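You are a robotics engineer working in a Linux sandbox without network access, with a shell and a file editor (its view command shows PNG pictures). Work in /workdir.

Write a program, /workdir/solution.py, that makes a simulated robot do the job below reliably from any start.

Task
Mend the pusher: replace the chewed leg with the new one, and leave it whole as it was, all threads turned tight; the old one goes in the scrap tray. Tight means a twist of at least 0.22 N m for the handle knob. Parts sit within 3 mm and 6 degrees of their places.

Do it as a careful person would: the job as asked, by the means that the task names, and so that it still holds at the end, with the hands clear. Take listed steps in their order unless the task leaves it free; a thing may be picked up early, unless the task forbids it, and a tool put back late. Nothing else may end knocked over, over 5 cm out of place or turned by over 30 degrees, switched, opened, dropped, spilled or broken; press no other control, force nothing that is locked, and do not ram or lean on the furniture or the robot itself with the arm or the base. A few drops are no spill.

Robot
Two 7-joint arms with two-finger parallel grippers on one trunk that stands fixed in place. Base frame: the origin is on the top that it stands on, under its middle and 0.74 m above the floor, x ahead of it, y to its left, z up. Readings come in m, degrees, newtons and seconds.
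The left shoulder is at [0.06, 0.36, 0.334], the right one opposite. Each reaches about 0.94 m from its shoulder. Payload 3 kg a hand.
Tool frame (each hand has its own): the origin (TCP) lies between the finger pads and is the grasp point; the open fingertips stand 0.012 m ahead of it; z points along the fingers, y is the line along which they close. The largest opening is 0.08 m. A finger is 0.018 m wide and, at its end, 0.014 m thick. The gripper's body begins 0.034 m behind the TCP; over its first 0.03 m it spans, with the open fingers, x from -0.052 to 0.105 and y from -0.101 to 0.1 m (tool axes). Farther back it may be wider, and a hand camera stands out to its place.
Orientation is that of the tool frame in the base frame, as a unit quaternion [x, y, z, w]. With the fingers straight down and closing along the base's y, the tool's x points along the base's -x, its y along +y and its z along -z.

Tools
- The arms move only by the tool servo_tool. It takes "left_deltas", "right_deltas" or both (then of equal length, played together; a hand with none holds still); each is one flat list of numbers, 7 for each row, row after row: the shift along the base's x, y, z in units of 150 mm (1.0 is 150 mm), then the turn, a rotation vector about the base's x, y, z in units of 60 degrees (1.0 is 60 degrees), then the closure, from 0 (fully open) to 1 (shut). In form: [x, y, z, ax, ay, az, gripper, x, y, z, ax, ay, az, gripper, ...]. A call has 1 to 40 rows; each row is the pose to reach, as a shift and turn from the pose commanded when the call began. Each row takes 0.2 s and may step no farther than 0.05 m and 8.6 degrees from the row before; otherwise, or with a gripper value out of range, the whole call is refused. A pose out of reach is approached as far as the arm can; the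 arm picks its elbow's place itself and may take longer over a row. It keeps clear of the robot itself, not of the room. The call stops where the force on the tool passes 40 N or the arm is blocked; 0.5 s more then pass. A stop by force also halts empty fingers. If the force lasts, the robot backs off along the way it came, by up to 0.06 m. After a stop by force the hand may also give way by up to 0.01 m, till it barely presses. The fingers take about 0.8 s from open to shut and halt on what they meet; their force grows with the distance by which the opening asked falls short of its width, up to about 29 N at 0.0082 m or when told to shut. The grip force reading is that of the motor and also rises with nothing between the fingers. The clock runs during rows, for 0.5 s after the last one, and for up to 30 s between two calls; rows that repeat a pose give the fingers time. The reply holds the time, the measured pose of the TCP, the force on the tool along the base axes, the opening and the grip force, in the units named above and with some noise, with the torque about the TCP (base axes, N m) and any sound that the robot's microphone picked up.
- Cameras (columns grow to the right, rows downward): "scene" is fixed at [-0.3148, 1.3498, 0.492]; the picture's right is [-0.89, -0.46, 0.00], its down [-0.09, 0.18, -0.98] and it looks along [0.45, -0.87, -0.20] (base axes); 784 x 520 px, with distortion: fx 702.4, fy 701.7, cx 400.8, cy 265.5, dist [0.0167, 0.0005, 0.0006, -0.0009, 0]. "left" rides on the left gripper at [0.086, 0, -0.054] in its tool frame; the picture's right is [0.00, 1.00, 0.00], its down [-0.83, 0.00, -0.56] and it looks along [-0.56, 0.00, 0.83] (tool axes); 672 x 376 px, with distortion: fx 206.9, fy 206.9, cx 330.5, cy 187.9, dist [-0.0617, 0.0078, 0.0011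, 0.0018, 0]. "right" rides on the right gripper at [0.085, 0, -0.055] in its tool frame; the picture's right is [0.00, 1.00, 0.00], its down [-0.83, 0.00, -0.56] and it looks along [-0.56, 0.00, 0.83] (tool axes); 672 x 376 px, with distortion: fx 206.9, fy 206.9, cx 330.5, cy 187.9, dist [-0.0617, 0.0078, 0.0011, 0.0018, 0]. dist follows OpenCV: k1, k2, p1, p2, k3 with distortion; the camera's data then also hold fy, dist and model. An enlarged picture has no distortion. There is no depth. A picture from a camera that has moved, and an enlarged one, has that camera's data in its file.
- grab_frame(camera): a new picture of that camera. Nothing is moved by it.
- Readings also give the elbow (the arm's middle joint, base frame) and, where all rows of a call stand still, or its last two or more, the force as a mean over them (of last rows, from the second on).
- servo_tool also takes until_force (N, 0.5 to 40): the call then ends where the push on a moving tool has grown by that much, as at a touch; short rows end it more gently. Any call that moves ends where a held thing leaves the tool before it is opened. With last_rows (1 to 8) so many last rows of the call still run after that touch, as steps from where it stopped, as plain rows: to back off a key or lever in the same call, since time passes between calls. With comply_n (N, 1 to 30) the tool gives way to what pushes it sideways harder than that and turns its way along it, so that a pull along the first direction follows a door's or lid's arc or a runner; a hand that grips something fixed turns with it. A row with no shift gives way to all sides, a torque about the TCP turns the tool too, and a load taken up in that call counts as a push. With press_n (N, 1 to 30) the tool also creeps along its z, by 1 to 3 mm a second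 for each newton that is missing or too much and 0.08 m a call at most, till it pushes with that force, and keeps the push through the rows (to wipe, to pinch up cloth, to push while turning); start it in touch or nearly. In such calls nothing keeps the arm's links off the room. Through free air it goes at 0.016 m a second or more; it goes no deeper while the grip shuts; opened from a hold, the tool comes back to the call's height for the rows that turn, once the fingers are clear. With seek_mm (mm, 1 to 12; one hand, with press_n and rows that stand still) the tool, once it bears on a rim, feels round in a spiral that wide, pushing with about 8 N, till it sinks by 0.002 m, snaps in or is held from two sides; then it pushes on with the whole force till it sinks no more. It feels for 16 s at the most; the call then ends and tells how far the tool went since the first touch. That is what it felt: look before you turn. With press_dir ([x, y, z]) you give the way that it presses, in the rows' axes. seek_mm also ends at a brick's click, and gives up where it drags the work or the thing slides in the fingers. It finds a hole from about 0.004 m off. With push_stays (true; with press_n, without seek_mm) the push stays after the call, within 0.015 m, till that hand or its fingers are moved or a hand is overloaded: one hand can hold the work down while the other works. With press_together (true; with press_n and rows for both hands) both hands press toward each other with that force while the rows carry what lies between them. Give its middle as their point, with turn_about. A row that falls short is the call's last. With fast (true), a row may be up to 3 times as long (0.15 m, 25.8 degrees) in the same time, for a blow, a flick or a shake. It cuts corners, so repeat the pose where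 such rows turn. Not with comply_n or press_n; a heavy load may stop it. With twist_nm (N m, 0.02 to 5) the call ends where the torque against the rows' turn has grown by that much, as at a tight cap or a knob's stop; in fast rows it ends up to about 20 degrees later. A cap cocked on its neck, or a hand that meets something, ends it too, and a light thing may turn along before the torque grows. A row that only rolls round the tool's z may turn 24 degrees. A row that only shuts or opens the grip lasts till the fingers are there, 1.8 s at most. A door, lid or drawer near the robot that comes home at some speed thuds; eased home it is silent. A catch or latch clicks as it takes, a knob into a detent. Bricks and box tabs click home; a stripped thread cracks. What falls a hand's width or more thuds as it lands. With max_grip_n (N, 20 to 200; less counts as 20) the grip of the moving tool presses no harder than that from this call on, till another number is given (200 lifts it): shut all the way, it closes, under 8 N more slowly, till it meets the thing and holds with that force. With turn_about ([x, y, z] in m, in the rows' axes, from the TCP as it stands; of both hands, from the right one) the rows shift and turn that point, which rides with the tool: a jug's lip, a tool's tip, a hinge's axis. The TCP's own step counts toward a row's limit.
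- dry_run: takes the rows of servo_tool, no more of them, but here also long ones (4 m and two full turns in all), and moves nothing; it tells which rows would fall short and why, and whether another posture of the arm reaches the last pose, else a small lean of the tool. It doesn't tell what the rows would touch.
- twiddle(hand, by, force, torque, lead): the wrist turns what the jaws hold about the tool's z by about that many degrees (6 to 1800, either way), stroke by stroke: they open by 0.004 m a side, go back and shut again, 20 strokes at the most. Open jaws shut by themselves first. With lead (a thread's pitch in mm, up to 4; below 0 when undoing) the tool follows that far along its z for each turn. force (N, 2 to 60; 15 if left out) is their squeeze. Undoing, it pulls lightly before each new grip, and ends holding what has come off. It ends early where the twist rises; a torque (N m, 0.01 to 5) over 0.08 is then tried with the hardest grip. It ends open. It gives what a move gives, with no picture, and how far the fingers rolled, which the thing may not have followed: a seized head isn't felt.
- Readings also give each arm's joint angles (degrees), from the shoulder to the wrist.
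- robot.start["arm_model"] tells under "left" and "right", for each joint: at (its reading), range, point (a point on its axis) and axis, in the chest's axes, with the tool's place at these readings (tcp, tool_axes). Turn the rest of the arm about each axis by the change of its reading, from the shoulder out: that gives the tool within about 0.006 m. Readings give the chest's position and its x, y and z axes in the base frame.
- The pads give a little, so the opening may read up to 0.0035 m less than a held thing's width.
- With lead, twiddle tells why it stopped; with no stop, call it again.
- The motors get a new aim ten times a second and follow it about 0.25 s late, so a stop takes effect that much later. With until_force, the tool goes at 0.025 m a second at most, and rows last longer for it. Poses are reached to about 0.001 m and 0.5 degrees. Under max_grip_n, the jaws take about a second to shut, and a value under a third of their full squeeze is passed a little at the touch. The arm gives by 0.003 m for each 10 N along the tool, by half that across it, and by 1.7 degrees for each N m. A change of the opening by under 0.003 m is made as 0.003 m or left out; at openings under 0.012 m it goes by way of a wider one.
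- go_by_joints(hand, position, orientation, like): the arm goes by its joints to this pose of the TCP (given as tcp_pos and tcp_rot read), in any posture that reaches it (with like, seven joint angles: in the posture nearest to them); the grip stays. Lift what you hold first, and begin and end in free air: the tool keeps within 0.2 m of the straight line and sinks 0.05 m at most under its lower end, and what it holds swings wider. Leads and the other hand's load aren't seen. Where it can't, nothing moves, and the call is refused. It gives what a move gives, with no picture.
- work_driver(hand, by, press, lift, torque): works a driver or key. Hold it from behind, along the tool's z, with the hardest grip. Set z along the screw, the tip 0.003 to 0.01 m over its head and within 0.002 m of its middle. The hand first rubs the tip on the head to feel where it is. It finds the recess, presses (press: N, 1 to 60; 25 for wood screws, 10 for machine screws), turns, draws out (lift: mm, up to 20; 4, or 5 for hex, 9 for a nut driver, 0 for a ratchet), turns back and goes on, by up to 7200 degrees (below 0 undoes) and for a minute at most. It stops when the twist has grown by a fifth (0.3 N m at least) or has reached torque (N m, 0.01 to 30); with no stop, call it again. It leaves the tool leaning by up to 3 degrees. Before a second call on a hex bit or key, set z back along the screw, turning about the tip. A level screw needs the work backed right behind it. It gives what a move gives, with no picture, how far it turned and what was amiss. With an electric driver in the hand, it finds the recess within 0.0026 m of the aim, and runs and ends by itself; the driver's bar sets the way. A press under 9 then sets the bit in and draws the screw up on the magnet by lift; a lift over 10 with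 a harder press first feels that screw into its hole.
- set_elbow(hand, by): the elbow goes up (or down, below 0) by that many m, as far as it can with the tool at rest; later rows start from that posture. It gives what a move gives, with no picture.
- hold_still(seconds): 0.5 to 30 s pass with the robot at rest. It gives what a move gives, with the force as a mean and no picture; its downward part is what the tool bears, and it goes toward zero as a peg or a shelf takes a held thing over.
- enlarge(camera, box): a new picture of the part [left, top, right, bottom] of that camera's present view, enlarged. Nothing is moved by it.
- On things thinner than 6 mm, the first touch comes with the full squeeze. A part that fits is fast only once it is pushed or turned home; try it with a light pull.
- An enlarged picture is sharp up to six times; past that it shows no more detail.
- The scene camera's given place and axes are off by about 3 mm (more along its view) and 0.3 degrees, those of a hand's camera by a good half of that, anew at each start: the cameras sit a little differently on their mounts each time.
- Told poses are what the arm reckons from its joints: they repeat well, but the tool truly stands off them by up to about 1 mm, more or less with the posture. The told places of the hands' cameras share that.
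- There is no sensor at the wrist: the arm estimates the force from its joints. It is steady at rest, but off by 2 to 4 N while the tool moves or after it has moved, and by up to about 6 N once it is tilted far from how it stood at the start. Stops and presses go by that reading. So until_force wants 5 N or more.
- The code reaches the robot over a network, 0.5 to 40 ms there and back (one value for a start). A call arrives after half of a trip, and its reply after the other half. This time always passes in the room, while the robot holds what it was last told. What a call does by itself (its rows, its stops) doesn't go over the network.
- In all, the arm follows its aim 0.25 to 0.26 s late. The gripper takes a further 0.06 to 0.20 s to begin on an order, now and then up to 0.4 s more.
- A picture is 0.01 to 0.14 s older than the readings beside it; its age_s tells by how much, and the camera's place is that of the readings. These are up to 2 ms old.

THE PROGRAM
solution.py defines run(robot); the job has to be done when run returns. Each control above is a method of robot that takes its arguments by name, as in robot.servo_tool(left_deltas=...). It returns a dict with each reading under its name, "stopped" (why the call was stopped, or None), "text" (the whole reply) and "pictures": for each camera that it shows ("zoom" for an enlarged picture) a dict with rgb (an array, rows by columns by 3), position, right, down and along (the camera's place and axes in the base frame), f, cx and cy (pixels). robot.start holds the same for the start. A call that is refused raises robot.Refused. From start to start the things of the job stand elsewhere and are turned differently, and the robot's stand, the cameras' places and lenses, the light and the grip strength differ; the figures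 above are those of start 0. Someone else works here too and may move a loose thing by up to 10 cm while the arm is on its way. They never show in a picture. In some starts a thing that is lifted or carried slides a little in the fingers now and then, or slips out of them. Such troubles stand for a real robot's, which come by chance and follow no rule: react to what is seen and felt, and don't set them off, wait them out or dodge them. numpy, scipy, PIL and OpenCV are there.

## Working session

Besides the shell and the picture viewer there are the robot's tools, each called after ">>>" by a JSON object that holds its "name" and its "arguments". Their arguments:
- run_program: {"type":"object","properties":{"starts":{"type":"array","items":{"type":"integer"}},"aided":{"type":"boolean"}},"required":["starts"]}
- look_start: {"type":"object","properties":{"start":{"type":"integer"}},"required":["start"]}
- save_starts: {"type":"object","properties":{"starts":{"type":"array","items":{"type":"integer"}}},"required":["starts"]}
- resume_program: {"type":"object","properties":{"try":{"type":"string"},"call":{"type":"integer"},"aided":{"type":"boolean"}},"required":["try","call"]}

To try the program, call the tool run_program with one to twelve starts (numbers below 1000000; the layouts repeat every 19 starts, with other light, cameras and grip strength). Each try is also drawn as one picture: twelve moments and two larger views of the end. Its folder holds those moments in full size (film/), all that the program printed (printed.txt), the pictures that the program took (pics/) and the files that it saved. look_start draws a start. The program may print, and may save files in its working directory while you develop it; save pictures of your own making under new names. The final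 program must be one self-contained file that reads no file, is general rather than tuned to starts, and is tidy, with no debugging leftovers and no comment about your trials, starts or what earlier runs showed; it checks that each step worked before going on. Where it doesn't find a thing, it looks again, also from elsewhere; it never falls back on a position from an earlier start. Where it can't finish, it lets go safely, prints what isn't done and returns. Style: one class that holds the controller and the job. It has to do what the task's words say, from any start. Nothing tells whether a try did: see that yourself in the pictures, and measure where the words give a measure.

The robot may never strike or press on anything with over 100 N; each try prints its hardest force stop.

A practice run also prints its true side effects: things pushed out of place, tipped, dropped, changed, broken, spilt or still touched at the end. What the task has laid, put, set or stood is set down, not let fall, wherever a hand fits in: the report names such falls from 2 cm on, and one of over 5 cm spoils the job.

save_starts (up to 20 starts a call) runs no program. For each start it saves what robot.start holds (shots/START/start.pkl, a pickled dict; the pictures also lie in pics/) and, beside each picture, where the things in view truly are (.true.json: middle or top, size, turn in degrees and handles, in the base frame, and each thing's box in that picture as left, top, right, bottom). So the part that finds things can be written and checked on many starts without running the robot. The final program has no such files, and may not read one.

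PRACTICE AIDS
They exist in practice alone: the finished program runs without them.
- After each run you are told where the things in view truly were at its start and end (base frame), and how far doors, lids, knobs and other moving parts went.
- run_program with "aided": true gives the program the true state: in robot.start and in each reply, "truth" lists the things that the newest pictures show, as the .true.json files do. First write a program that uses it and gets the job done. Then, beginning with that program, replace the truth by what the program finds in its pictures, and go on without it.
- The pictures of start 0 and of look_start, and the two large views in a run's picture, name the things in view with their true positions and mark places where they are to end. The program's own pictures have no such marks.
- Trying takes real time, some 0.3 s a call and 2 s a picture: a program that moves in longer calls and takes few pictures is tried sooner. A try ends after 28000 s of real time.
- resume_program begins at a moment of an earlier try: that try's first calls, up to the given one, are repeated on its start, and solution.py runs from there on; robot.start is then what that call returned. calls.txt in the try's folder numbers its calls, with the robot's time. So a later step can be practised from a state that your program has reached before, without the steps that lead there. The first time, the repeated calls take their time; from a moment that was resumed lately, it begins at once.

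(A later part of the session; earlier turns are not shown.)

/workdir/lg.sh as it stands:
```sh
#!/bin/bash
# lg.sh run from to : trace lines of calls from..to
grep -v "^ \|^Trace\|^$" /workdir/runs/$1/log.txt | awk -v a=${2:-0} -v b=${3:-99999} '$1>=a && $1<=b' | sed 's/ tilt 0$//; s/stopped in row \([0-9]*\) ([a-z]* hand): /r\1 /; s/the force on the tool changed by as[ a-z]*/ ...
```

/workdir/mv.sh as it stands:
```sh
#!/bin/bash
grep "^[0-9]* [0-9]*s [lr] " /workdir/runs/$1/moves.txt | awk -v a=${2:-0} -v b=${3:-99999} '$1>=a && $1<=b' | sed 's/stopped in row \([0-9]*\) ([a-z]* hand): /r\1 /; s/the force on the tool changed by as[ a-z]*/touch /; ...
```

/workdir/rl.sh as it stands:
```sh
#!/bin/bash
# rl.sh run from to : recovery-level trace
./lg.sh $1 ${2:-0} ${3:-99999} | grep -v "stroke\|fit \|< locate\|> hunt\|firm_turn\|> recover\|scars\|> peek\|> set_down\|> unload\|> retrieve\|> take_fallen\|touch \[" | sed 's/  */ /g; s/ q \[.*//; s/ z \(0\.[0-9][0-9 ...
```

```bash
cd /workdir && ./rl.sh 035_start8 350 760 | cut -c1-118 | head -75
```

```text
350 533s < choose new leg sole left cost 1.7 goal [0.319 0.08 ] -49
350 533s > insert new leg l
352 536s DROP new leg z 41
353 537s SETBACK the new leg slipped out of the fingers
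365 553s located new leg True at [ 115. -139. 12.] yaw -31 tilt 97 err 1.8 -0.5 0.3 0.4 tilt 90
365 553s < settled new leg 0.0
372 570s < close_in new leg None gap 0.0426 35.0 z0.013
374 572s < choose new leg left cost 2.1 goal [ 0.3 -0.14] -110
378 578s < lower -0.0026 gap 0.0426 35.0 z0.013
389 592s located new leg True at [ 133. -192. 11.] yaw -61 tilt 97 err 1.7 -1.6 0.8 0.3 tilt 90
389 592s < settled new leg 0.0
395 607s < close_in new leg None gap 0.0426 35.2 z0.014
397 609s < choose new leg left cost 1.8 goal [ 0.3 -0.14] -110
401 615s < lower -0.0033 gap 0.0426 35.0 z0.014
412 629s located new leg True at [ 134. -192. 11.] yaw -61 tilt 97 err 1.8 -1.6 -0.0 0.2 tilt 90
412 629s < settled new leg 0.0
418 644s < close_in new leg None gap 0.0426 35.2 z0.014
420 646s < choose new leg left cost 1.8 goal [ 0.3 -0.14] -110
424 653s < lower -0.0037 gap 0.0426 35.2 z0.013
435 667s located new leg True at [ 132. -191. 11.] yaw -61 tilt 97 err 1.6 -1.5 0.6 0.2 tilt 90
435 667s < settled new leg 0.0
441 683s < close_in new leg None gap 0.0426 35.1 z0.014
443 685s < choose new leg left cost 1.8 goal [ 0.3 -0.14] -110
447 691s < lower -0.003 gap 0.0426 35.0 z0.014
458 705s located new leg True at [ 133. -192. 10.] yaw -61 tilt 97 err 1.2 -1.9 0.1 0.2 tilt 90
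458 705s < settled new leg 0.0
464 720s < close_in new leg None gap 0.0426 34.9 z0.014
466 722s < choose new leg left cost 1.8 goal [ 0.3 -0.14] -110
470 728s < lower -0.0033 gap 0.0426 34.4 z0.014
481 744s located new leg True at [ 133. -192. 10.] yaw -61 tilt 97 err 1.0 -1.9 0.1 0.1 tilt 90
481 744s < settled new leg 0.0
486 757s SETBACK the fingers landed on the new leg
497 771s located new leg True at [ 212. -236. 11.] yaw -61 tilt 85 err 1.2 -0.5 -1.9 0.5 tilt 90
497 771s < settled new leg 0.0
503 786s < close_in new leg None gap 0.0426 34.3 z0.013
505 788s < choose new leg left cost 2.1 goal [ 0.3 -0.14] -110
509 794s < lower -0.0021 gap 0.0426 34.9 z0.013
520 808s located new leg True at [ 134. -192. 11.] yaw -61 tilt 97 err 1.3 -1.3 0.0 -0.4 tilt 90
520 808s < settled new leg 0.0
526 822s < close_in new leg None gap 0.0426 34.9 z0.013
528 824s < choose new leg left cost 1.8 goal [ 0.3 -0.14] -110
532 830s < lower -0.0037 gap 0.0426 34.9 z0.013
543 844s located new leg True at [ 133. -192. 11.] yaw -61 tilt 97 err 1.6 -1.8 0.2 -0.5 tilt 90
543 844s < settled new leg 0.0
550 860s < close_in new leg None gap 0.0426 34.8 z0.013
552 862s < choose new leg left cost 1.8 goal [ 0.3 -0.14] -110
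556 868s < lower -0.0039 gap 0.0426 34.4 z0.013
567 882s located new leg True at [ 133. -192. 11.] yaw -61 tilt 97 err 2.1 -1.4 0.2 -0.5 tilt 90
567 882s < settled new leg 0.0
573 897s < close_in new leg None gap 0.0426 34.9 z0.014
575 899s < choose new leg left cost 1.8 goal [ 0.3 -0.14] -110
579 904s < lower -0.003 gap 0.0426 35.2 z0.014
590 920s located new leg True at [ 134. -191. 11.] yaw -61 tilt 98 err 1.4 -1.1 0.6 -0.5 tilt 90
590 920s < settled new leg 0.0
596 934s < close_in new leg None gap 0.0426 34.6 z0.014
598 936s < choose new leg left cost 1.8 goal [ 0.3 -0.14] -110
602 942s < lower -0.0034 gap 0.0426 34.9 z0.014
613 956s located new leg True at [ 133. -192. 11.] yaw -61 tilt 97 err 1.5 -1.8 0.2 0.5 tilt 90
613 956s < settled new leg 0.0
619 971s < close_in new leg None gap 0.0426 35.1 z0.014
621 973s < choose new leg left cost 1.8 goal [ 0.3 -0.14] -110
625 979s < lower -0.0034 gap 0.0426 35.7 z0.014
636 993s located new leg True at [ 133. -191. 11.] yaw -61 tilt 97 err 1.7 -1.4 -0.2 0.4 tilt 90
636 993s < settled new leg 0.0
642 1008s < close_in new leg None gap 0.0426 35.2 z0.014
644 1010s < choose new leg left cost 1.8 goal [ 0.3 -0.14] -109
648 1016s < lower -0.0033 gap 0.0426 35.2 z0.014
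650 1018s SETBACK the new leg can't be stood up
663 1040s located new leg True at [ 134. -193. 13.] yaw -61 tilt 95 err 0.6 0.5 -0.5 0.2 tilt 90
663 1040s < settled new leg 0.0
669 1055s < close_in new leg None gap 0.0426 35.5 z0.014
671 1057s < choose new leg right cost 2.8 goal [0.3 0.06] -50
674 1062s < lower 0.025 gap 0.0426 35.4 z0.040
685 1075s located new leg True at [ -0. -70. 10.] yaw 165 tilt 84 err 0.4 -2.8 -1.7 -0.2 tilt 90
685 1075s < settled new leg 0.0
```

```bash
cd /workdir && ./rl.sh 035_start8 686 745 | cut -c1-190 | head -12; W=150 ./mv.sh 035_start8 700 740 | sed 's/ Tz [-0-9.]*//; s/ err .*gap/ gap/'|head -24; grep "dry:" runs/035_start8/log.txt | sed -n '1,3p' | cut -c1-220; echo; ./rl.sh 035_start6 300 480 | cut -c1-140 | head -40
```

```text
692 1092s < close_in new leg None gap 0.0426 35.0 z0.014
694 1094s < choose new leg right cost 4.5 goal [ 0.3 -0.1] 41
697 1100s < lower 0.018 gap 0.0426 34.7 z0.036
708 1115s located new leg True at [ 134. -153. 12.] yaw 98 tilt 86 err -0.4 -0.7 -3.9 0.1 tilt 90
708 1115s < settled new leg 0.0
714 1129s < close_in new leg None gap 0.0426 34.4 z0.014
716 1131s < choose new leg right cost 3.4 goal [ 0.32 -0.1 ] 49
719 1134s < lower 0.0276 gap 0.0426 35.0 z0.043
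730 1150s located new leg True at [ 141. -141. 11.] yaw 108 tilt 93 err -0.6 -1.5 -3.2 -0.2 tilt 90
730 1150s < settled new leg 0.0
737 1171s < close_in new leg None gap 0.0426 34.7 z0.013
738 1172s > hand_over new leg r
701 1107s r n24 5.6s to [ 0.32 -0.08 0.21] 32.1 gap 0.0795 F [0.3, -1.5, -0.2] q [ 78 -20 -33 157 -17 41
704 1111s r n16 4.0s to [ 0.32 -0.08 0.21] -87.9 gap 0.0795 F [0.3, -0.7, 1.2] q [ 69 -19 -24 157 -12 40 -
707 1115s r n15 3.9s to [ 0.32 -0.08 0.21] 157.1 gap 0.0795 F [0.1, -1.3, 0.0] q [ 62 -18 -16 158 -7 40 75] 
711 1123s r n10 8.3s to [ 0.2882 -0.1285 0.2 ] -130.9 gap 0.0795 F [0.7, -1.2, 0.1] q [ 64 -28 -22 167 -
712 1125s r n4 1.5s to [ 0.2882 -0.1285 0.0645] -130.9 gap 0.0567 F [-0.7, -0.3, -0.4] q [ 72 5 -22 168 14
713 1128s r n11 2.7s to [ 0.2882 -0.1285 0.0145] -130.9 gap 0.0567 F [0.1, 0.3, 0.2] q [ 51 18 3 163 34 -1
714 1129s r n1 1.6s to [ 0.2881 -0.1284 0.0145] -130.8 gap 0.0426 F [0.4, 0.0, 0.2] q [ 51 18 3 163 34 -1 
715 1131s r n7 2.1s to [ 0.2882 -0.1285 0.0647] -130.9 gap 0.0426 F [0.0, -0.9, -1.4] q [ 73 5 -23 168 14 8 
718 1133s r n2 1.6s to [ 0.3162 -0.1365 0.0563] -131.1 gap 0.0426 F [-0.4, -1.1, -0.9] q [ 66 9 -19 164 21
719 1134s r n9 1.6s to [ 0.3162 -0.1365 0.0223] -131.1 gap 0.0426 F [0.6, -0.8, 0.8] q [ 64 12 -14 163 30
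720 1136s r n1 1.1s to [ 0.3163 -0.1361 0.0439] -131.1 gap 0.0555 F [0.8, -0.7, 0.3] q [ 63 12 -14 163 30 6 -30
721 1137s r n2 1.1s to [ 0.3163 -0.1361 0.1139] -131.1 gap 0.0555 F [-1.0, -0.6, 1.0] q [ 75 -8 -37 167 -
723 1142s r n22 5.4s to [ 0.33 -0.09 0.21] 30.0 gap 0.0795 F [0.2, -1.4, -1.0] q [ 87 -23 -45 157 -24 43 -147
726 1146s r n16 4.1s to [ 0.33 -0.09 0.21] -90.0 gap 0.0795 F [-1.8, -0.4, 0.5] q [ 77 -20 -34 157 -17 41 -
729 1150s r n15 3.8s to [ 0.33 -0.09 0.21] 155.0 gap 0.0795 F [-0.8, -1.6, 0.4] q [ 68 -19 -25 157 -13 40
733 1163s r n34 13.3s to [ 0.3684 -0.0267 0.2 ] 58.8 gap 0.0795 F [-0.3, -1.9, -0.7] q [ 86 -5 -39 145 -
735 1166s r n4 1.3s to [ 0.3684 -0.0267 0.064 ] 58.8 gap 0.0576 F [-0.1, -0.1, 0.4] q [ 48 17 -1 145 0 17 -1
736 1169s r n10 2.6s to [ 0.3684 -0.0267 0.014 ] 58.8 gap 0.0576 F [0.0, 0.1, 0.0] q [ 47 26 0 143 -1 11 -191
737 1171s r n1 1.6s to [ 0.3685 -0.0267 0.0139] 58.8 gap 0.0426 F [0.0, 1.0, 0.2] q [ 46 26 1 143 0 11 -191]
738 1172s r n7 1.9s to [ 0.3684 -0.0267 0.0642] 58.8 gap 0.0426 F [-0.2, -0.5, -0.9] q [ 45 17 2 145 -1 1
739 1174s r n4 1.4s to [ 0.3685 -0.0268 0.22 ] 58.8 gap 0.0426 F [0.4, 0.2, -0.1] q [ 43 -6 4 144 1 42 -192]
751 1204s     dry: (row 7: joint 5, 6 at its end (1 is at the shoulder); short by 0.05 m and 3.0 degrees; another posture of the arm reaches the last pose)
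757 1220s     dry: (row 3: joint 5, 6 at its end (1 is at the shoulder); short by 0.007 m and 3.0 degrees; another posture of the arm reaches the last pose)
760 1222s     dry: (row 12: joint 5, 6 at its end (1 is at the shoulder); short by 0.009 m and 1.0 degrees; another posture of the arm reaches the last pose)

301 458s < choose old leg tray right cost 0.0 goal [ 0.451 -0.119] -90
303 461s DROP old leg z 91
304 462s SETBACK the old leg slipped out of the fingers
316 477s located old leg True at [25. 31. 63.] yaw 0 tilt 0 err -1.3 0.4 -1.4 0.1
316 477s < settled old leg 0.0
322 490s < close_in old leg None gap 0.0129 43.5 z0.073
324 492s < choose old leg right cost 1.5 goal [0.28 0.02] -116
328 500s < lower -0.001 gap 0.0126 43.8 z0.030
339 515s located old leg True at [237. -41. 21.] yaw -0 tilt 1 err -1.0 0.3 -0.8 0.1
339 515s < settled old leg 1.0
339 515s > scrap old leg r
340 515s < choose old leg tray right cost 0.6 goal [ 0.451 -0.119] -90
340 515s > pick old leg r
346 528s < close_in old leg None gap 0.0126 44.1 z0.044
349 529s < choose old leg tray right cost 0.0 goal [ 0.451 -0.119] -90
356 539s < lower -0.0005 gap 0.0126 44.1 z0.048
359 541s > assemble new leg r
363 547s < choose new leg sole left cost 3.0 goal [0.405 0.223] -116
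363 547s > pick new leg l
369 559s < close_in new leg None gap 0.0126 44.3 z0.043
372 560s < choose new leg sole left cost 1.1 goal [0.405 0.223] -116
372 560s > insert new leg l
374 562s DROP new leg z 11
375 563s SETBACK the new leg slipped out of the fingers
387 578s located new leg True at [441. 128. 21.] yaw -152 tilt 126 err 0.5 9.6 -0.7 0.1 tilt 123
387 578s < settled new leg 0.0
393 593s SETBACK the left hand was stopped: None
404 608s located new leg False at [441. 128. 21.] yaw -152 tilt 126 err 4.5 1.2 3.2 0.1 tilt 180
404 608s > overview l
417 628s located new leg True at [284. 173. 28.] yaw 26 tilt 3 err -126.6 112.3 3.1 -1.7 tilt 180
428 658s located new leg True at [447. 126. 19.] yaw -153 tilt 1 err 0.8 0.3 -3.2 -0.4 tilt 180
428 658s SETBACK the new leg is nowhere to be seen
438 679s located new leg False at [444. 130. 18.] yaw -152 tilt 1 err 0.8 0.3 -3.2 -0.4 tilt 180
438 679s > overview r
451 698s located new leg True at [281. 174. 26.] yaw 27 tilt 1 err -126.5 113.3 2.6 -1.7 tilt 180
460 716s located new leg True at [441. 136. 20.] yaw -152 tilt 178 err 0.7 10.3 1.4 -0.4 tilt 180
460 716s SETBACK the new leg is nowhere to be seen
472 742s located new leg False at [442. 136. 21.] yaw -153 tilt 178 err 0.7 10.3 1.4 -0.4 tilt 180
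472 742s > overview l
```

```bash
cd /workdir; ls; wc -l src/*.py; cat build.sh
```

```text
base.py
build.sh
col.py
dl.py
drops.py
e1.py
e2.py
e3.py
e4.py
e5.py
e6.py
e7.py
e8.py
e9.py
ed.py
fake.py
lay.py
lg.sh
mont.py
mv.sh
pics
pr.sh
rl.sh
runs
shot.py
shots
solution.py
src
stall.py
start0
t1.py
t10.py
t11.py
t12.py
t13.py
t14.py
t2.py
t3.py
t4.py
t5.py
t6.py
t7.py
t8.py
t9.py
t_col.py
t_plot.py
tmp
vl.py
walk.py
  194 src/a_geom.py
  237 src/b_vision.py
 1226 src/c_job.py
   90 src/dev.py
 1747 total
#!/bin/bash
# build.sh [dev]: assemble solution.py
cd /workdir; cat src/a_geom.py src/b_vision.py src/c_job.py > solution.py
[ "$1" = dev ] && cat src/dev.py >> solution.py
python -c "import solution" && wc -l solution.py
```

```bash
cd /workdir; sed -n 1,420p src/c_job.py
```

```text
KNOBS = ("first knob", "second knob")
BARS = ("riser", "handle")
LEGS = ("old leg", "new leg")
# How each thing is taken: the TCP's height over its foot and offsets along it, its width between
# the pads, the jaws' opening, and the height over its seat from which it is put in.
GRIPS = {
    "sole": SimpleNamespace(z=0.12, offsets=(0.0,), width=0.022, opening=0.05, entry=0.0),
    "handle": SimpleNamespace(z=0.066, offsets=(0.027,), width=0.022, opening=0.05, entry=0.03),
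    "riser": SimpleNamespace(z=0.029, offsets=(0.034,), width=0.03, opening=0.05, entry=0.056),
    **dict.fromkeys(LEGS, SimpleNamespace(
        z=0.0435, offsets=(0.022, 0.045, 0.065, 0.085), width=0.013, opening=0.031, entry=0.035)),
    **dict.fromkeys(KNOBS, SimpleNamespace(
        z=0.026, offsets=(0.0,), width=0.033, opening=0.046, entry=0.02))}

# Leeway of a fit along and about a thing's own axes, in m and radians.
STANDING = (0.02, 0.02, 0.0007, 0.002, 0.002, 0.3)
IN_HAND = (0.004, 0.0007, 0.002, 0.005, 0.03, 0.005)
KNOB_IN_HAND = (0.003, 0.003, 0.001, 0.005, 0.005, 0.5)
SEATED = (0.002, 0.002, 0.004, 0.002, 0.02, 0.02)
KNOB_SEATED = (0.0005, 0.0005, 0.005, 0.002, 0.002, 0.5)
FALLEN = (0.01, 0.01, 0.01, 0.3, 0.3, 0.4)
MOUNT = (0.0015, 0.0015, 0.0015, 0.003, 0.003, 0.003)
SURE, LIKELY = 0.5, 0.33  # shares of a thing's edges that a picture has to bear out

PITCH = 0.00125
THREAD = 2150  # degrees from a knob's seat to the end of its thread
SWING = 54  # degrees that the hand can turn each way before its body meets the handle
TURNING_HEIGHT = 0.0225  # of the TCP over a knob's foot: the pads cover its whole head
LEANS = (-30, 45)  # degrees that the hand can lean with its fingertips on the table
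TIGHT = 0.45  # N m, with the margin that the coarse torque reading calls for

# The underside of a hand's body in its tool frame, and of the whole hand.
BODY = np.array([(x, y, -0.034) for x in (-0.025, 0, 0.025) for y in np.linspace(-0.1, 0.1, 11)]
                + [(x, y, -0.045) for x in (-0.052, 0.05, 0.075, 0.105) for y in (-0.018, 0.018)])
UNDERSIDE = np.vstack([BODY, [(0, y, 0.012) for y in np.linspace(-0.036, 0.036, 7)]])


def hand_points(opening):
    """The underside of a hand whose fingers stand this far apart."""
    return np.vstack([BODY, [(x, side * (opening / 2 + y), z) for x in (-0.009, 0.009) for side in (-1, 1)
                             for y, z in ((0, 0.012), (0.014, 0.012), (0.017, -0.01), (0.028, -0.03))]])


def grip_on(name, yaw, along):
    """The tool's pose in the frame of a thing that it takes."""
    return frame(yaw=yaw) @ frame(x=along, z=GRIPS[name].z) @ DOWN


def grip_across(name, roll, along):
    """A frame for taking a bar from so many degrees round from its top, and its width there."""
    spots = spots_on(SHAPES[name])
    _, ys, zs = carry(rolled(roll), spots[abs(spots[:, 0] - along) < 0.011]).T
    z = max(zs.max() - 0.012, (zs.min() + zs.max()) / 2 + 0.004)
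    ys = ys[zs > z - 0.013]
    return rolled(-roll) @ frame(along, (ys.min() + ys.max()) / 2, z), np.ptp(ys)


def lookalikes(name, pose):
    """All poses in which a part looks as it does in this one."""
    turns = [frame(), frame(yaw=180)] if name in BARS else [frame()]
    if name == "riser":
        turns += [turn @ frame(z=0.026) @ rolled(180) for turn in turns]
    return [pose @ turn for turn in turns]


def upright(pose):
    return frame(*pose[:2, 3], 0, heading(pose))


def levelled(tool):
    return frame(*tool[:3, 3], heading(tool)) @ DOWN


def leaning(degrees):
    """A tool with its fingers down that leans about its closing line, camera up."""
    return DOWN @ nudge([0, 0, 0, 0, np.radians(degrees), 0])


def roll_of(up):
    """By how many degrees a direction in a bar's frame lies round its length from its top."""
    return np.degrees(np.arctan2(up[1], up[2]))


def raised(pose, height):
    return frame(z=height) @ pose


def helix(pose, degrees, step, pitch):
    """Poses that turn a downward tool counterclockwise from above, rising by pitch each turn."""
    turns = np.linspace(0, degrees, int(np.ceil(abs(degrees) / step)) + 1)[1:]
    return [pose @ frame(z=-pitch * turn / 360, yaw=-turn) for turn in turns]


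def heights_under(heights, poses, points):
    """By how much a height map stands above the points, at each of the poses."""
    world = points @ np.swapaxes(poses[:, :3, :3], 1, 2) + poses[:, None, :3, 3]
    i = np.clip(np.round((world[..., 0] - MAP_X[0]) / CELL), 0, len(MAP_X) - 1).astype(int)
    j = np.clip(np.round((world[..., 1] - MAP_Y[0]) / CELL), 0, len(MAP_Y) - 1).astype(int)
    return heights[i, j] - world[..., 2]


def widened(heights, margin):
    size = 2 * round(margin / CELL) + 1
    return cv2.dilate(heights, cv2.getStructuringElement(cv2.MORPH_ELLIPSE, (size, size)))


def crowding(heights, poses, points):
    """A cost for each pose: 10 or more where the points would touch, less where they come near."""
    cost = np.zeros(len(poses))
    for margin, weight in ((0.005, 10), (0.015, 1.5), (0.03, 0.3)):
        hits = heights_under(widened(heights, margin), poses, points) > 0.003
        cost += weight * (hits.any(axis=1) + 3 * hits.mean(axis=1))
    return cost


def cheapest_path(first, last, cost):
    """Close-set (x, y, angle) from first to last, bowed so that cost(paths) comes out least."""
    def paths(bows, count):
        share = np.linspace(0, 1, count)[:, None]
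        return first + share * (last - first) + np.sin(np.pi * share * (1, 2, 3)) @ bows

    noise = np.random.default_rng(0).standard_normal((7, 150, 3, 3))
    elite, spread = np.zeros((1, 3, 3)), np.outer((1, 0.5, 0.3), (0.13, 0.13, 40))
    for draw in noise * np.linspace(0.2, 1.4, 150)[:, None, None]:
        trials = np.concatenate([elite, elite.mean(axis=0) + spread * draw])
        elite = trials[np.argsort(cost(paths(trials, 40)))[:12]]
        spread = 0.3 * spread + elite.std(axis=0)
    return paths(elite[0], 120)


class PusherMender:
    """Takes the pusher apart, swaps its leg and puts it together again, one hand at a time."""

    def __init__(self, robot):
        self.robot = robot
        self.state = robot.start
        self.base = {h: np.array(robot.start["arm_model"][h]["point"][0][:2]) for h in HANDS}
        self.aim = {hand: self.tool(hand) for hand in HANDS}
        self.opening = dict.fromkeys(HANDS, 0.08)
        self.mount = dict.fromkeys(HANDS, np.eye(4))
        self.parked = set()
        self.hand = "left"
        # Each known thing rests on a holder (None for the table, a hand, or the sole) at a pose.
        self.holder, self.local = {}, {}
        self.taken = np.eye(4)  # the load's pose in the tool frame when the fingers closed
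        self.width = 0.0  # and their gap
        self.unwound = dict.fromkeys(KNOBS, 0.0)  # degrees from the seat
        self.axis = np.zeros(2)  # where the hand turns a knob
        self.home = []  # the pusher's own place, once it has been moved from there
        self.lost = set()  # things that may not be where, or stand as, they are thought to
        self.setbacks = []  # the hands that met them, in the present step
        self.bare = np.zeros(GRID.shape[:2], bool)
        self.clutter = np.zeros(GRID.shape[:2], np.float32)

    # ---- What is where

    def tool(self, hand):
        pose = frame(*self.state[hand + "_tcp_pos"])
        pose[:3, :3] = Rotation.from_quat(self.state[hand + "_tcp_rot"]).as_matrix()
        return pose

    def reading(self, name):
        return self.state[f"{self.hand}_{name}"]

    def pose(self, name):
        if name is None:
            return np.eye(4)
        if name in HANDS:
            return self.tool(name)
        return self.pose(self.holder[name]) @ self.local[name]

    def put(self, name, holder, pose):
        self.holder[name], self.local[name] = holder, np.linalg.inv(self.pose(holder)) @ pose

    def held(self):
        return next((name for name in self.holder if self.holder[name] == self.hand), None)

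    def root(self, name):
        return "sole" if self.holder[name] == "sole" else name

    def group(self, name):
        return [name] + [part for part in self.holder if self.holder[part] == name]

    def model(self, name):
        """A thing and what rides on it, as (shape, pose) in its own frame."""
        return [(SHAPES[part], np.eye(4) if part == name else self.local[part])
                for part in self.group(name)]

    def scene(self, without=()):
        return [(SHAPES[name], self.pose(name)) for name in self.holder if name not in without]

    def footprint(self, name):
        """Points all over the underside of a thing, in its own frame."""
        points = []
        for shape, pose in self.model(name):
            for piece in shape:
                corners = carry(pose, piece.corners)
                xs, ys = (np.linspace(a, b, int((b - a) / 0.016) + 2)
                          for a, b in zip(corners.min(axis=0)[:2], corners.max(axis=0)))
                points += [(x, y, 0) for x in xs for y in ys]
        points = np.array(points)
        outermost = points[np.argsort(-np.linalg.norm(points * (0.1, 1, 0), axis=1))]
        return outermost[np.unique(np.round(outermost / 0.012), axis=0, return_index=True)[1]]

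    def heights(self, without=(), robot=True):
        """A height map of all that stands on the table."""
        heights = self.clutter.copy()
        for shape, pose in self.scene([*without, *(self.group(self.held()) if self.held() else ())]):
            for piece in shape:
                corners = carry(pose, piece.corners)
                cells = np.round((corners[:, 1::-1] - (MAP_Y[0], MAP_X[0])) / CELL).astype(np.int32)
                heights = np.maximum(heights, cv2.fillConvexPoly(
                    np.zeros_like(heights), cv2.convexHull(cells), corners[:, 2].max()))
        return np.where(robot & self.robot_cells(0), np.float32(0.6), heights)

    def robot_cells(self, margin):
        """The map's cells under the arms' feet and the post between them."""
        discs = [(self.base[hand], 0.095) for hand in HANDS] + [((0, 0), 0.055)]
        return np.any([np.linalg.norm(GRID[..., :2] - centre, axis=-1) < radius + margin
                       for centre, radius in discs], axis=0)

    # ---- Moving

    def bearing(self, hand, xy):
        away = self.base[hand] - xy
        return np.degrees(np.arctan2(away[..., 1], away[..., 0]))

    def wrist(self, hand, poses):
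        """The last joint's angle at tool poses with the fingers down."""
        return wrap(SIDE[hand] * (heading(poses) - self.bearing(hand, poses[..., :2, 3])), -225)

    def with_wrist(self, hand, x, y, z, wrist):
        bearing = self.bearing(hand, np.stack([x, y], axis=-1))
        return frame(x, y, z, bearing + SIDE[hand] * wrist) @ DOWN

    def strain(self, hand, poses):
        """A cost for each tool pose: 10 or more where the arm is at or past its limits."""
        reach, other, post = (np.linalg.norm(poses[:, :2, 3] - centre, axis=1)
                              for centre in (self.base[hand], self.base[OTHER[hand]], 0))
        return (np.interp(reach, (0, 0.265, 0.28, 0.3, 0.34, 0.38, 0.42, 0.68, 0.75, 0.79, 1.2),
                          (99, 30, 9, 4, 2.5, 0.8, 0, 0.3, 2, 30, 99))
                + np.interp(other, (0, 0.17, 0.21, 0.25, 0.3), (99, 30, 4, 1, 0))
                + np.interp(post, (0, 0.1, 0.125, 0.17, 0.22), (99, 30, 3, 0.7, 0))
                + np.interp(poses[:, 0, 3], (-0.3, 0, 0.07), (99, 10, 0))
                + np.interp(self.wrist(hand, poses), (-208, -198, -175, 75, 105, 117),
                            (30, 1.5, 0, 0, 1.5, 30)))

    def rows_along(self, path, start, goal, step):
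        """Poses along a path, a servo row apart, whose lean goes over from start's to goal's."""
        moves = np.diff(path, axis=0)
        cost = np.maximum(np.linalg.norm(moves[:, :3], axis=1) / step, abs(moves[:, 3]) / 7.8)
        leans = [offset(levelled(end), end) for end in (start, goal)]
        cost = np.r_[0, np.cumsum(cost + 1e-6)]
        count = int(np.ceil(cost[-1] + np.degrees(np.linalg.norm(leans[1] - leans[0])) / 3))
        return [frame(*(np.interp(share * cost[-1], cost, axis) for axis in path.T)) @ DOWN
                @ nudge(leans[0] + share * (leans[1] - leans[0]))
                for share in np.arange(1, count + 1) / count]

    def straight(self, start, goal, step=0.04):
        turn = wrap(heading(goal) - heading(start))
        path = np.array([[*start[:3, 3], heading(start)], [*goal[:3, 3], heading(start) + turn]])
        return self.rows_along(path, start, goal, step)

    def route(self, start, goal, load=None, grip=None):
        """Poses from start to goal, round or over what is in the way; a load is carried low."""
        hand, points, floor = self.hand, UNDERSIDE, min(0.16, max(start[2, 3], goal[2, 3]))
        if load:
            points = np.vstack([points, carry(np.linalg.inv(grip), self.footprint(load))])
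        points = np.unique(np.vstack([carry(np.linalg.inv(levelled(end)) @ end, points).round(3)
                                      for end in (start, goal)]), axis=0)
        floor = points[:, 2].max() if load else floor
        heights = self.heights(self.group(load) if load else (), robot=False)
        wide, robot = widened(heights, 0.02), np.float32(self.robot_cells(0.01))

        def lay_out(paths):
            poses = self.with_wrist(hand, *paths[..., :2].reshape(-1, 2).T, 0, paths[..., 2].ravel())
            yaw = np.unwrap(heading(poses).reshape(paths.shape[:-1]), period=360)
            steps = np.hypot(np.linalg.norm(np.diff(paths[..., :2], axis=-2), axis=-1),
                             0.002 * np.diff(yaw))
            return poses, yaw, steps

        def cost(paths):
            poses, yaw, steps = lay_out(paths)
            climb = np.maximum(heights_under(wide, poses, points).max(axis=1) - floor, 0)
            bumps = (heights_under(robot, poses, points) > 0.5).sum(axis=1)
            rate = 1 + self.strain(hand, poses) + (40 if load else 5) * climb + 4 * bumps
            rate = rate.reshape(yaw.shape)
            return ((rate[:, 1:] + rate[:, :-1]) * steps).sum(axis=1) + 99 * (
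                abs(paths[..., 2] + 45).max(axis=1) > 170)

        path = cheapest_path(*(np.r_[end[:2, 3], self.wrist(hand, end)] for end in (start, goal)), cost)
        poses, yaw, steps = lay_out(path)
        way = np.r_[0, np.cumsum(steps)]
        need = np.where(np.minimum(way, way[-1] - way) < 0.03,
                        *(heights_under(level, poses, points).max(axis=1) + margin
                          for level, margin in ((widened(heights, 0.005), 0.008), (wide, 0.016))))
        need = np.maximum(need, floor)
        need[[0, -1]] = np.maximum(need[[0, -1]], (start[2, 3], goal[2, 3]))
        z = (need - (1.2 if load else 0.6) * abs(way[:, None] - way)).max(axis=1)
        path = np.vstack([[*start[:3, 3], yaw[0]], np.column_stack([path[:, :2], z, yaw]),
                          [*goal[:3, 3], yaw[-1]]])
        return self.rows_along(path, start, goal, 0.03 if load else 0.045)

    def deltas(self, poses, openings):
        aim, rows, turn = self.aim[self.hand], [], np.zeros(3)
        for pose, opening in zip(poses, openings):
            short = Rotation.from_matrix(pose[:3, :3] @ aim[:3, :3].T).as_rotvec(degrees=True)
            long = short * (1 - 360 / max(np.linalg.norm(short), 1e-9))
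            turn = min((short, long), key=lambda way: np.linalg.norm(way - turn) - 1e-3 * (way is short))
            rows += [*(pose[:3, 3] - aim[:3, 3]) / 0.15, *turn / 60, 1 - opening / 0.08]
        return {self.hand + "_deltas": [float(value) for value in rows]}

    def reachable(self, poses):
        poses = poses[::-int(np.ceil(len(poses) / 40))][::-1]
        try:
            reply = self.robot.dry_run(**self.deltas(poses, [0.05] * len(poses)))
        except self.robot.Refused:
            return False
        return "fall short" not in reply["text"]

    def servo(self, poses, openings=None, **options):
        """Run the working hand through poses. True if a stop asked for in options ended that."""
        hand, load = self.hand, self.held()
        openings = openings or [self.opening[hand]] * len(poses)
        self.parked.discard(hand)
        for first in range(0, len(poses), 40):
            rows = slice(first, first + 40)
            self.state = self.robot.servo_tool(**self.deltas(poses[rows], openings[rows]), **options)
            self.opening[hand] = openings[rows][-1]
            aim, tool = poses[rows][-1], self.tool(hand)
            error = offset(aim, tool)
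            astray = np.linalg.norm(error[:3]) > 0.004 or np.linalg.norm(error[3:]) > 0.05
            known = not (astray or self.state["stopped"] or "press_n" in options)
            self.aim[hand] = aim @ nudge(0.25 * error) if known else tool
            if load and (self.reading("finger_gap") < self.width - 0.0055
                         or "left the tool" in (self.state["stopped"] or "")):
                self.put(load, None, upright(self.pose(load)))
                self.lost.add(load)
                raise RuntimeError(f"the {load} slipped out of the fingers")
            if options and self.state["stopped"]:
                return True
            if not known and not options:
                raise RuntimeError(f"the {hand} hand was stopped: {self.state['stopped']}")
        return False

    def move(self, goal, step=0.04, **options):
        return self.servo(self.straight(self.aim[self.hand], goal, step), **options)

    def travel(self, goal):
        load = self.held()
        poses = self.route(self.aim[self.hand], goal, load, load and np.linalg.inv(self.local[load]))
        if not self.reachable(poses):
            raise RuntimeError(f"the {self.hand} hand has no way to {goal[:3, 3].round(2)}")
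        self.servo(poses)

    def set_jaws(self, opening):
        self.servo([self.aim[self.hand]], [opening])

    def use(self, hand):
        """Make this the working hand, with the other one out of its way."""
        self.hand = OTHER[hand]
        self.park()
        self.hand = hand

    def park(self):
        if self.hand not in self.parked:
            x, y = self.base[self.hand] + (0.22, SIDE[self.hand] * 0.43)
            self.rise(0.2)
            self.travel(self.with_wrist(self.hand, x, y, 0.4, -45))
            self.parked.add(self.hand)

    def rise(self, height):
        aim = self.aim[self.hand]
        if aim[2, 3] < height:
            self.move(raised(aim, height - aim[2, 3]))

    def untwist(self):
        """With the tool at rest in free air, bring a strayed elbow back into line with it."""
        hand, aim, joints = self.hand, self.aim[self.hand], self.reading("joint angles")
        if abs(joints[2]) > 25:
            like = [-SIDE[hand] * wrap(self.bearing(hand, aim[:2, 3]) + 180),
                    joints[1] * np.cos(np.radians(joints[2])), 0, joints[3], 0,
                    joints[5] * np.cos(np.radians(joints[4])), self.wrist(hand, aim)]
            with suppress(self.robot.Refused):
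                self.state = self.robot.go_by_joints(
                    hand=hand, position=aim[:3, 3].tolist(), like=[float(angle) for angle in like],
                    orientation=Rotation.from_matrix(aim[:3, :3]).as_quat().tolist())
                self.aim[hand] = self.tool(hand)

    # ---- Looking

    def look(self):
        picture = self.robot.grab_frame(camera=self.hand)["pictures"][self.hand]
        return make_view(picture, self.tool(self.hand), self.reading("finger_gap"),
                         self.mount[self.hand])

    def best_fit(self, views, name, guesses, slack, reaches):
        """Fit a thing from each guess; gives the best pose and how well it is borne out."""
        scene, others = self.model(name), self.scene(self.group(name))
        return max((fit(views, scene, others, guess, slack, reaches)[:2] for guess in guesses),
                   key=lambda result: result[1])

    def variants(self, name, pose):
        """The turns of a pose that only a close fit can tell apart."""
        if name in KNOBS:
            return [pose @ frame(yaw=yaw) for yaw in (0, 24, -24)]
        return [pose, pose @ frame(yaw=180)] if name in LEGS else [pose]

    def seek(self, views, name, radius):
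        """Search the views for a thing on the table, this far round where it was."""
        last = self.pose(name)
        others = self.scene(self.group(name))
        low = np.maximum(last[:2, 3] - radius, (-0.06, -0.55))
        high = np.minimum(last[:2, 3] + radius, (0.7, 0.5))
        yaws = heading(last) + (np.arange(-36, 36, 18) if name in KNOBS else np.arange(-90, 90, 5))
        places = search([masked(view, others, 1) for view in views], self.model(name),
                        low, high, yaws, 3)
        pose, support = self.best_fit(views, name, [guess for place in places for guess in
                                                    self.variants(name, place)], STANDING, (9, 5, 3, 2))
```

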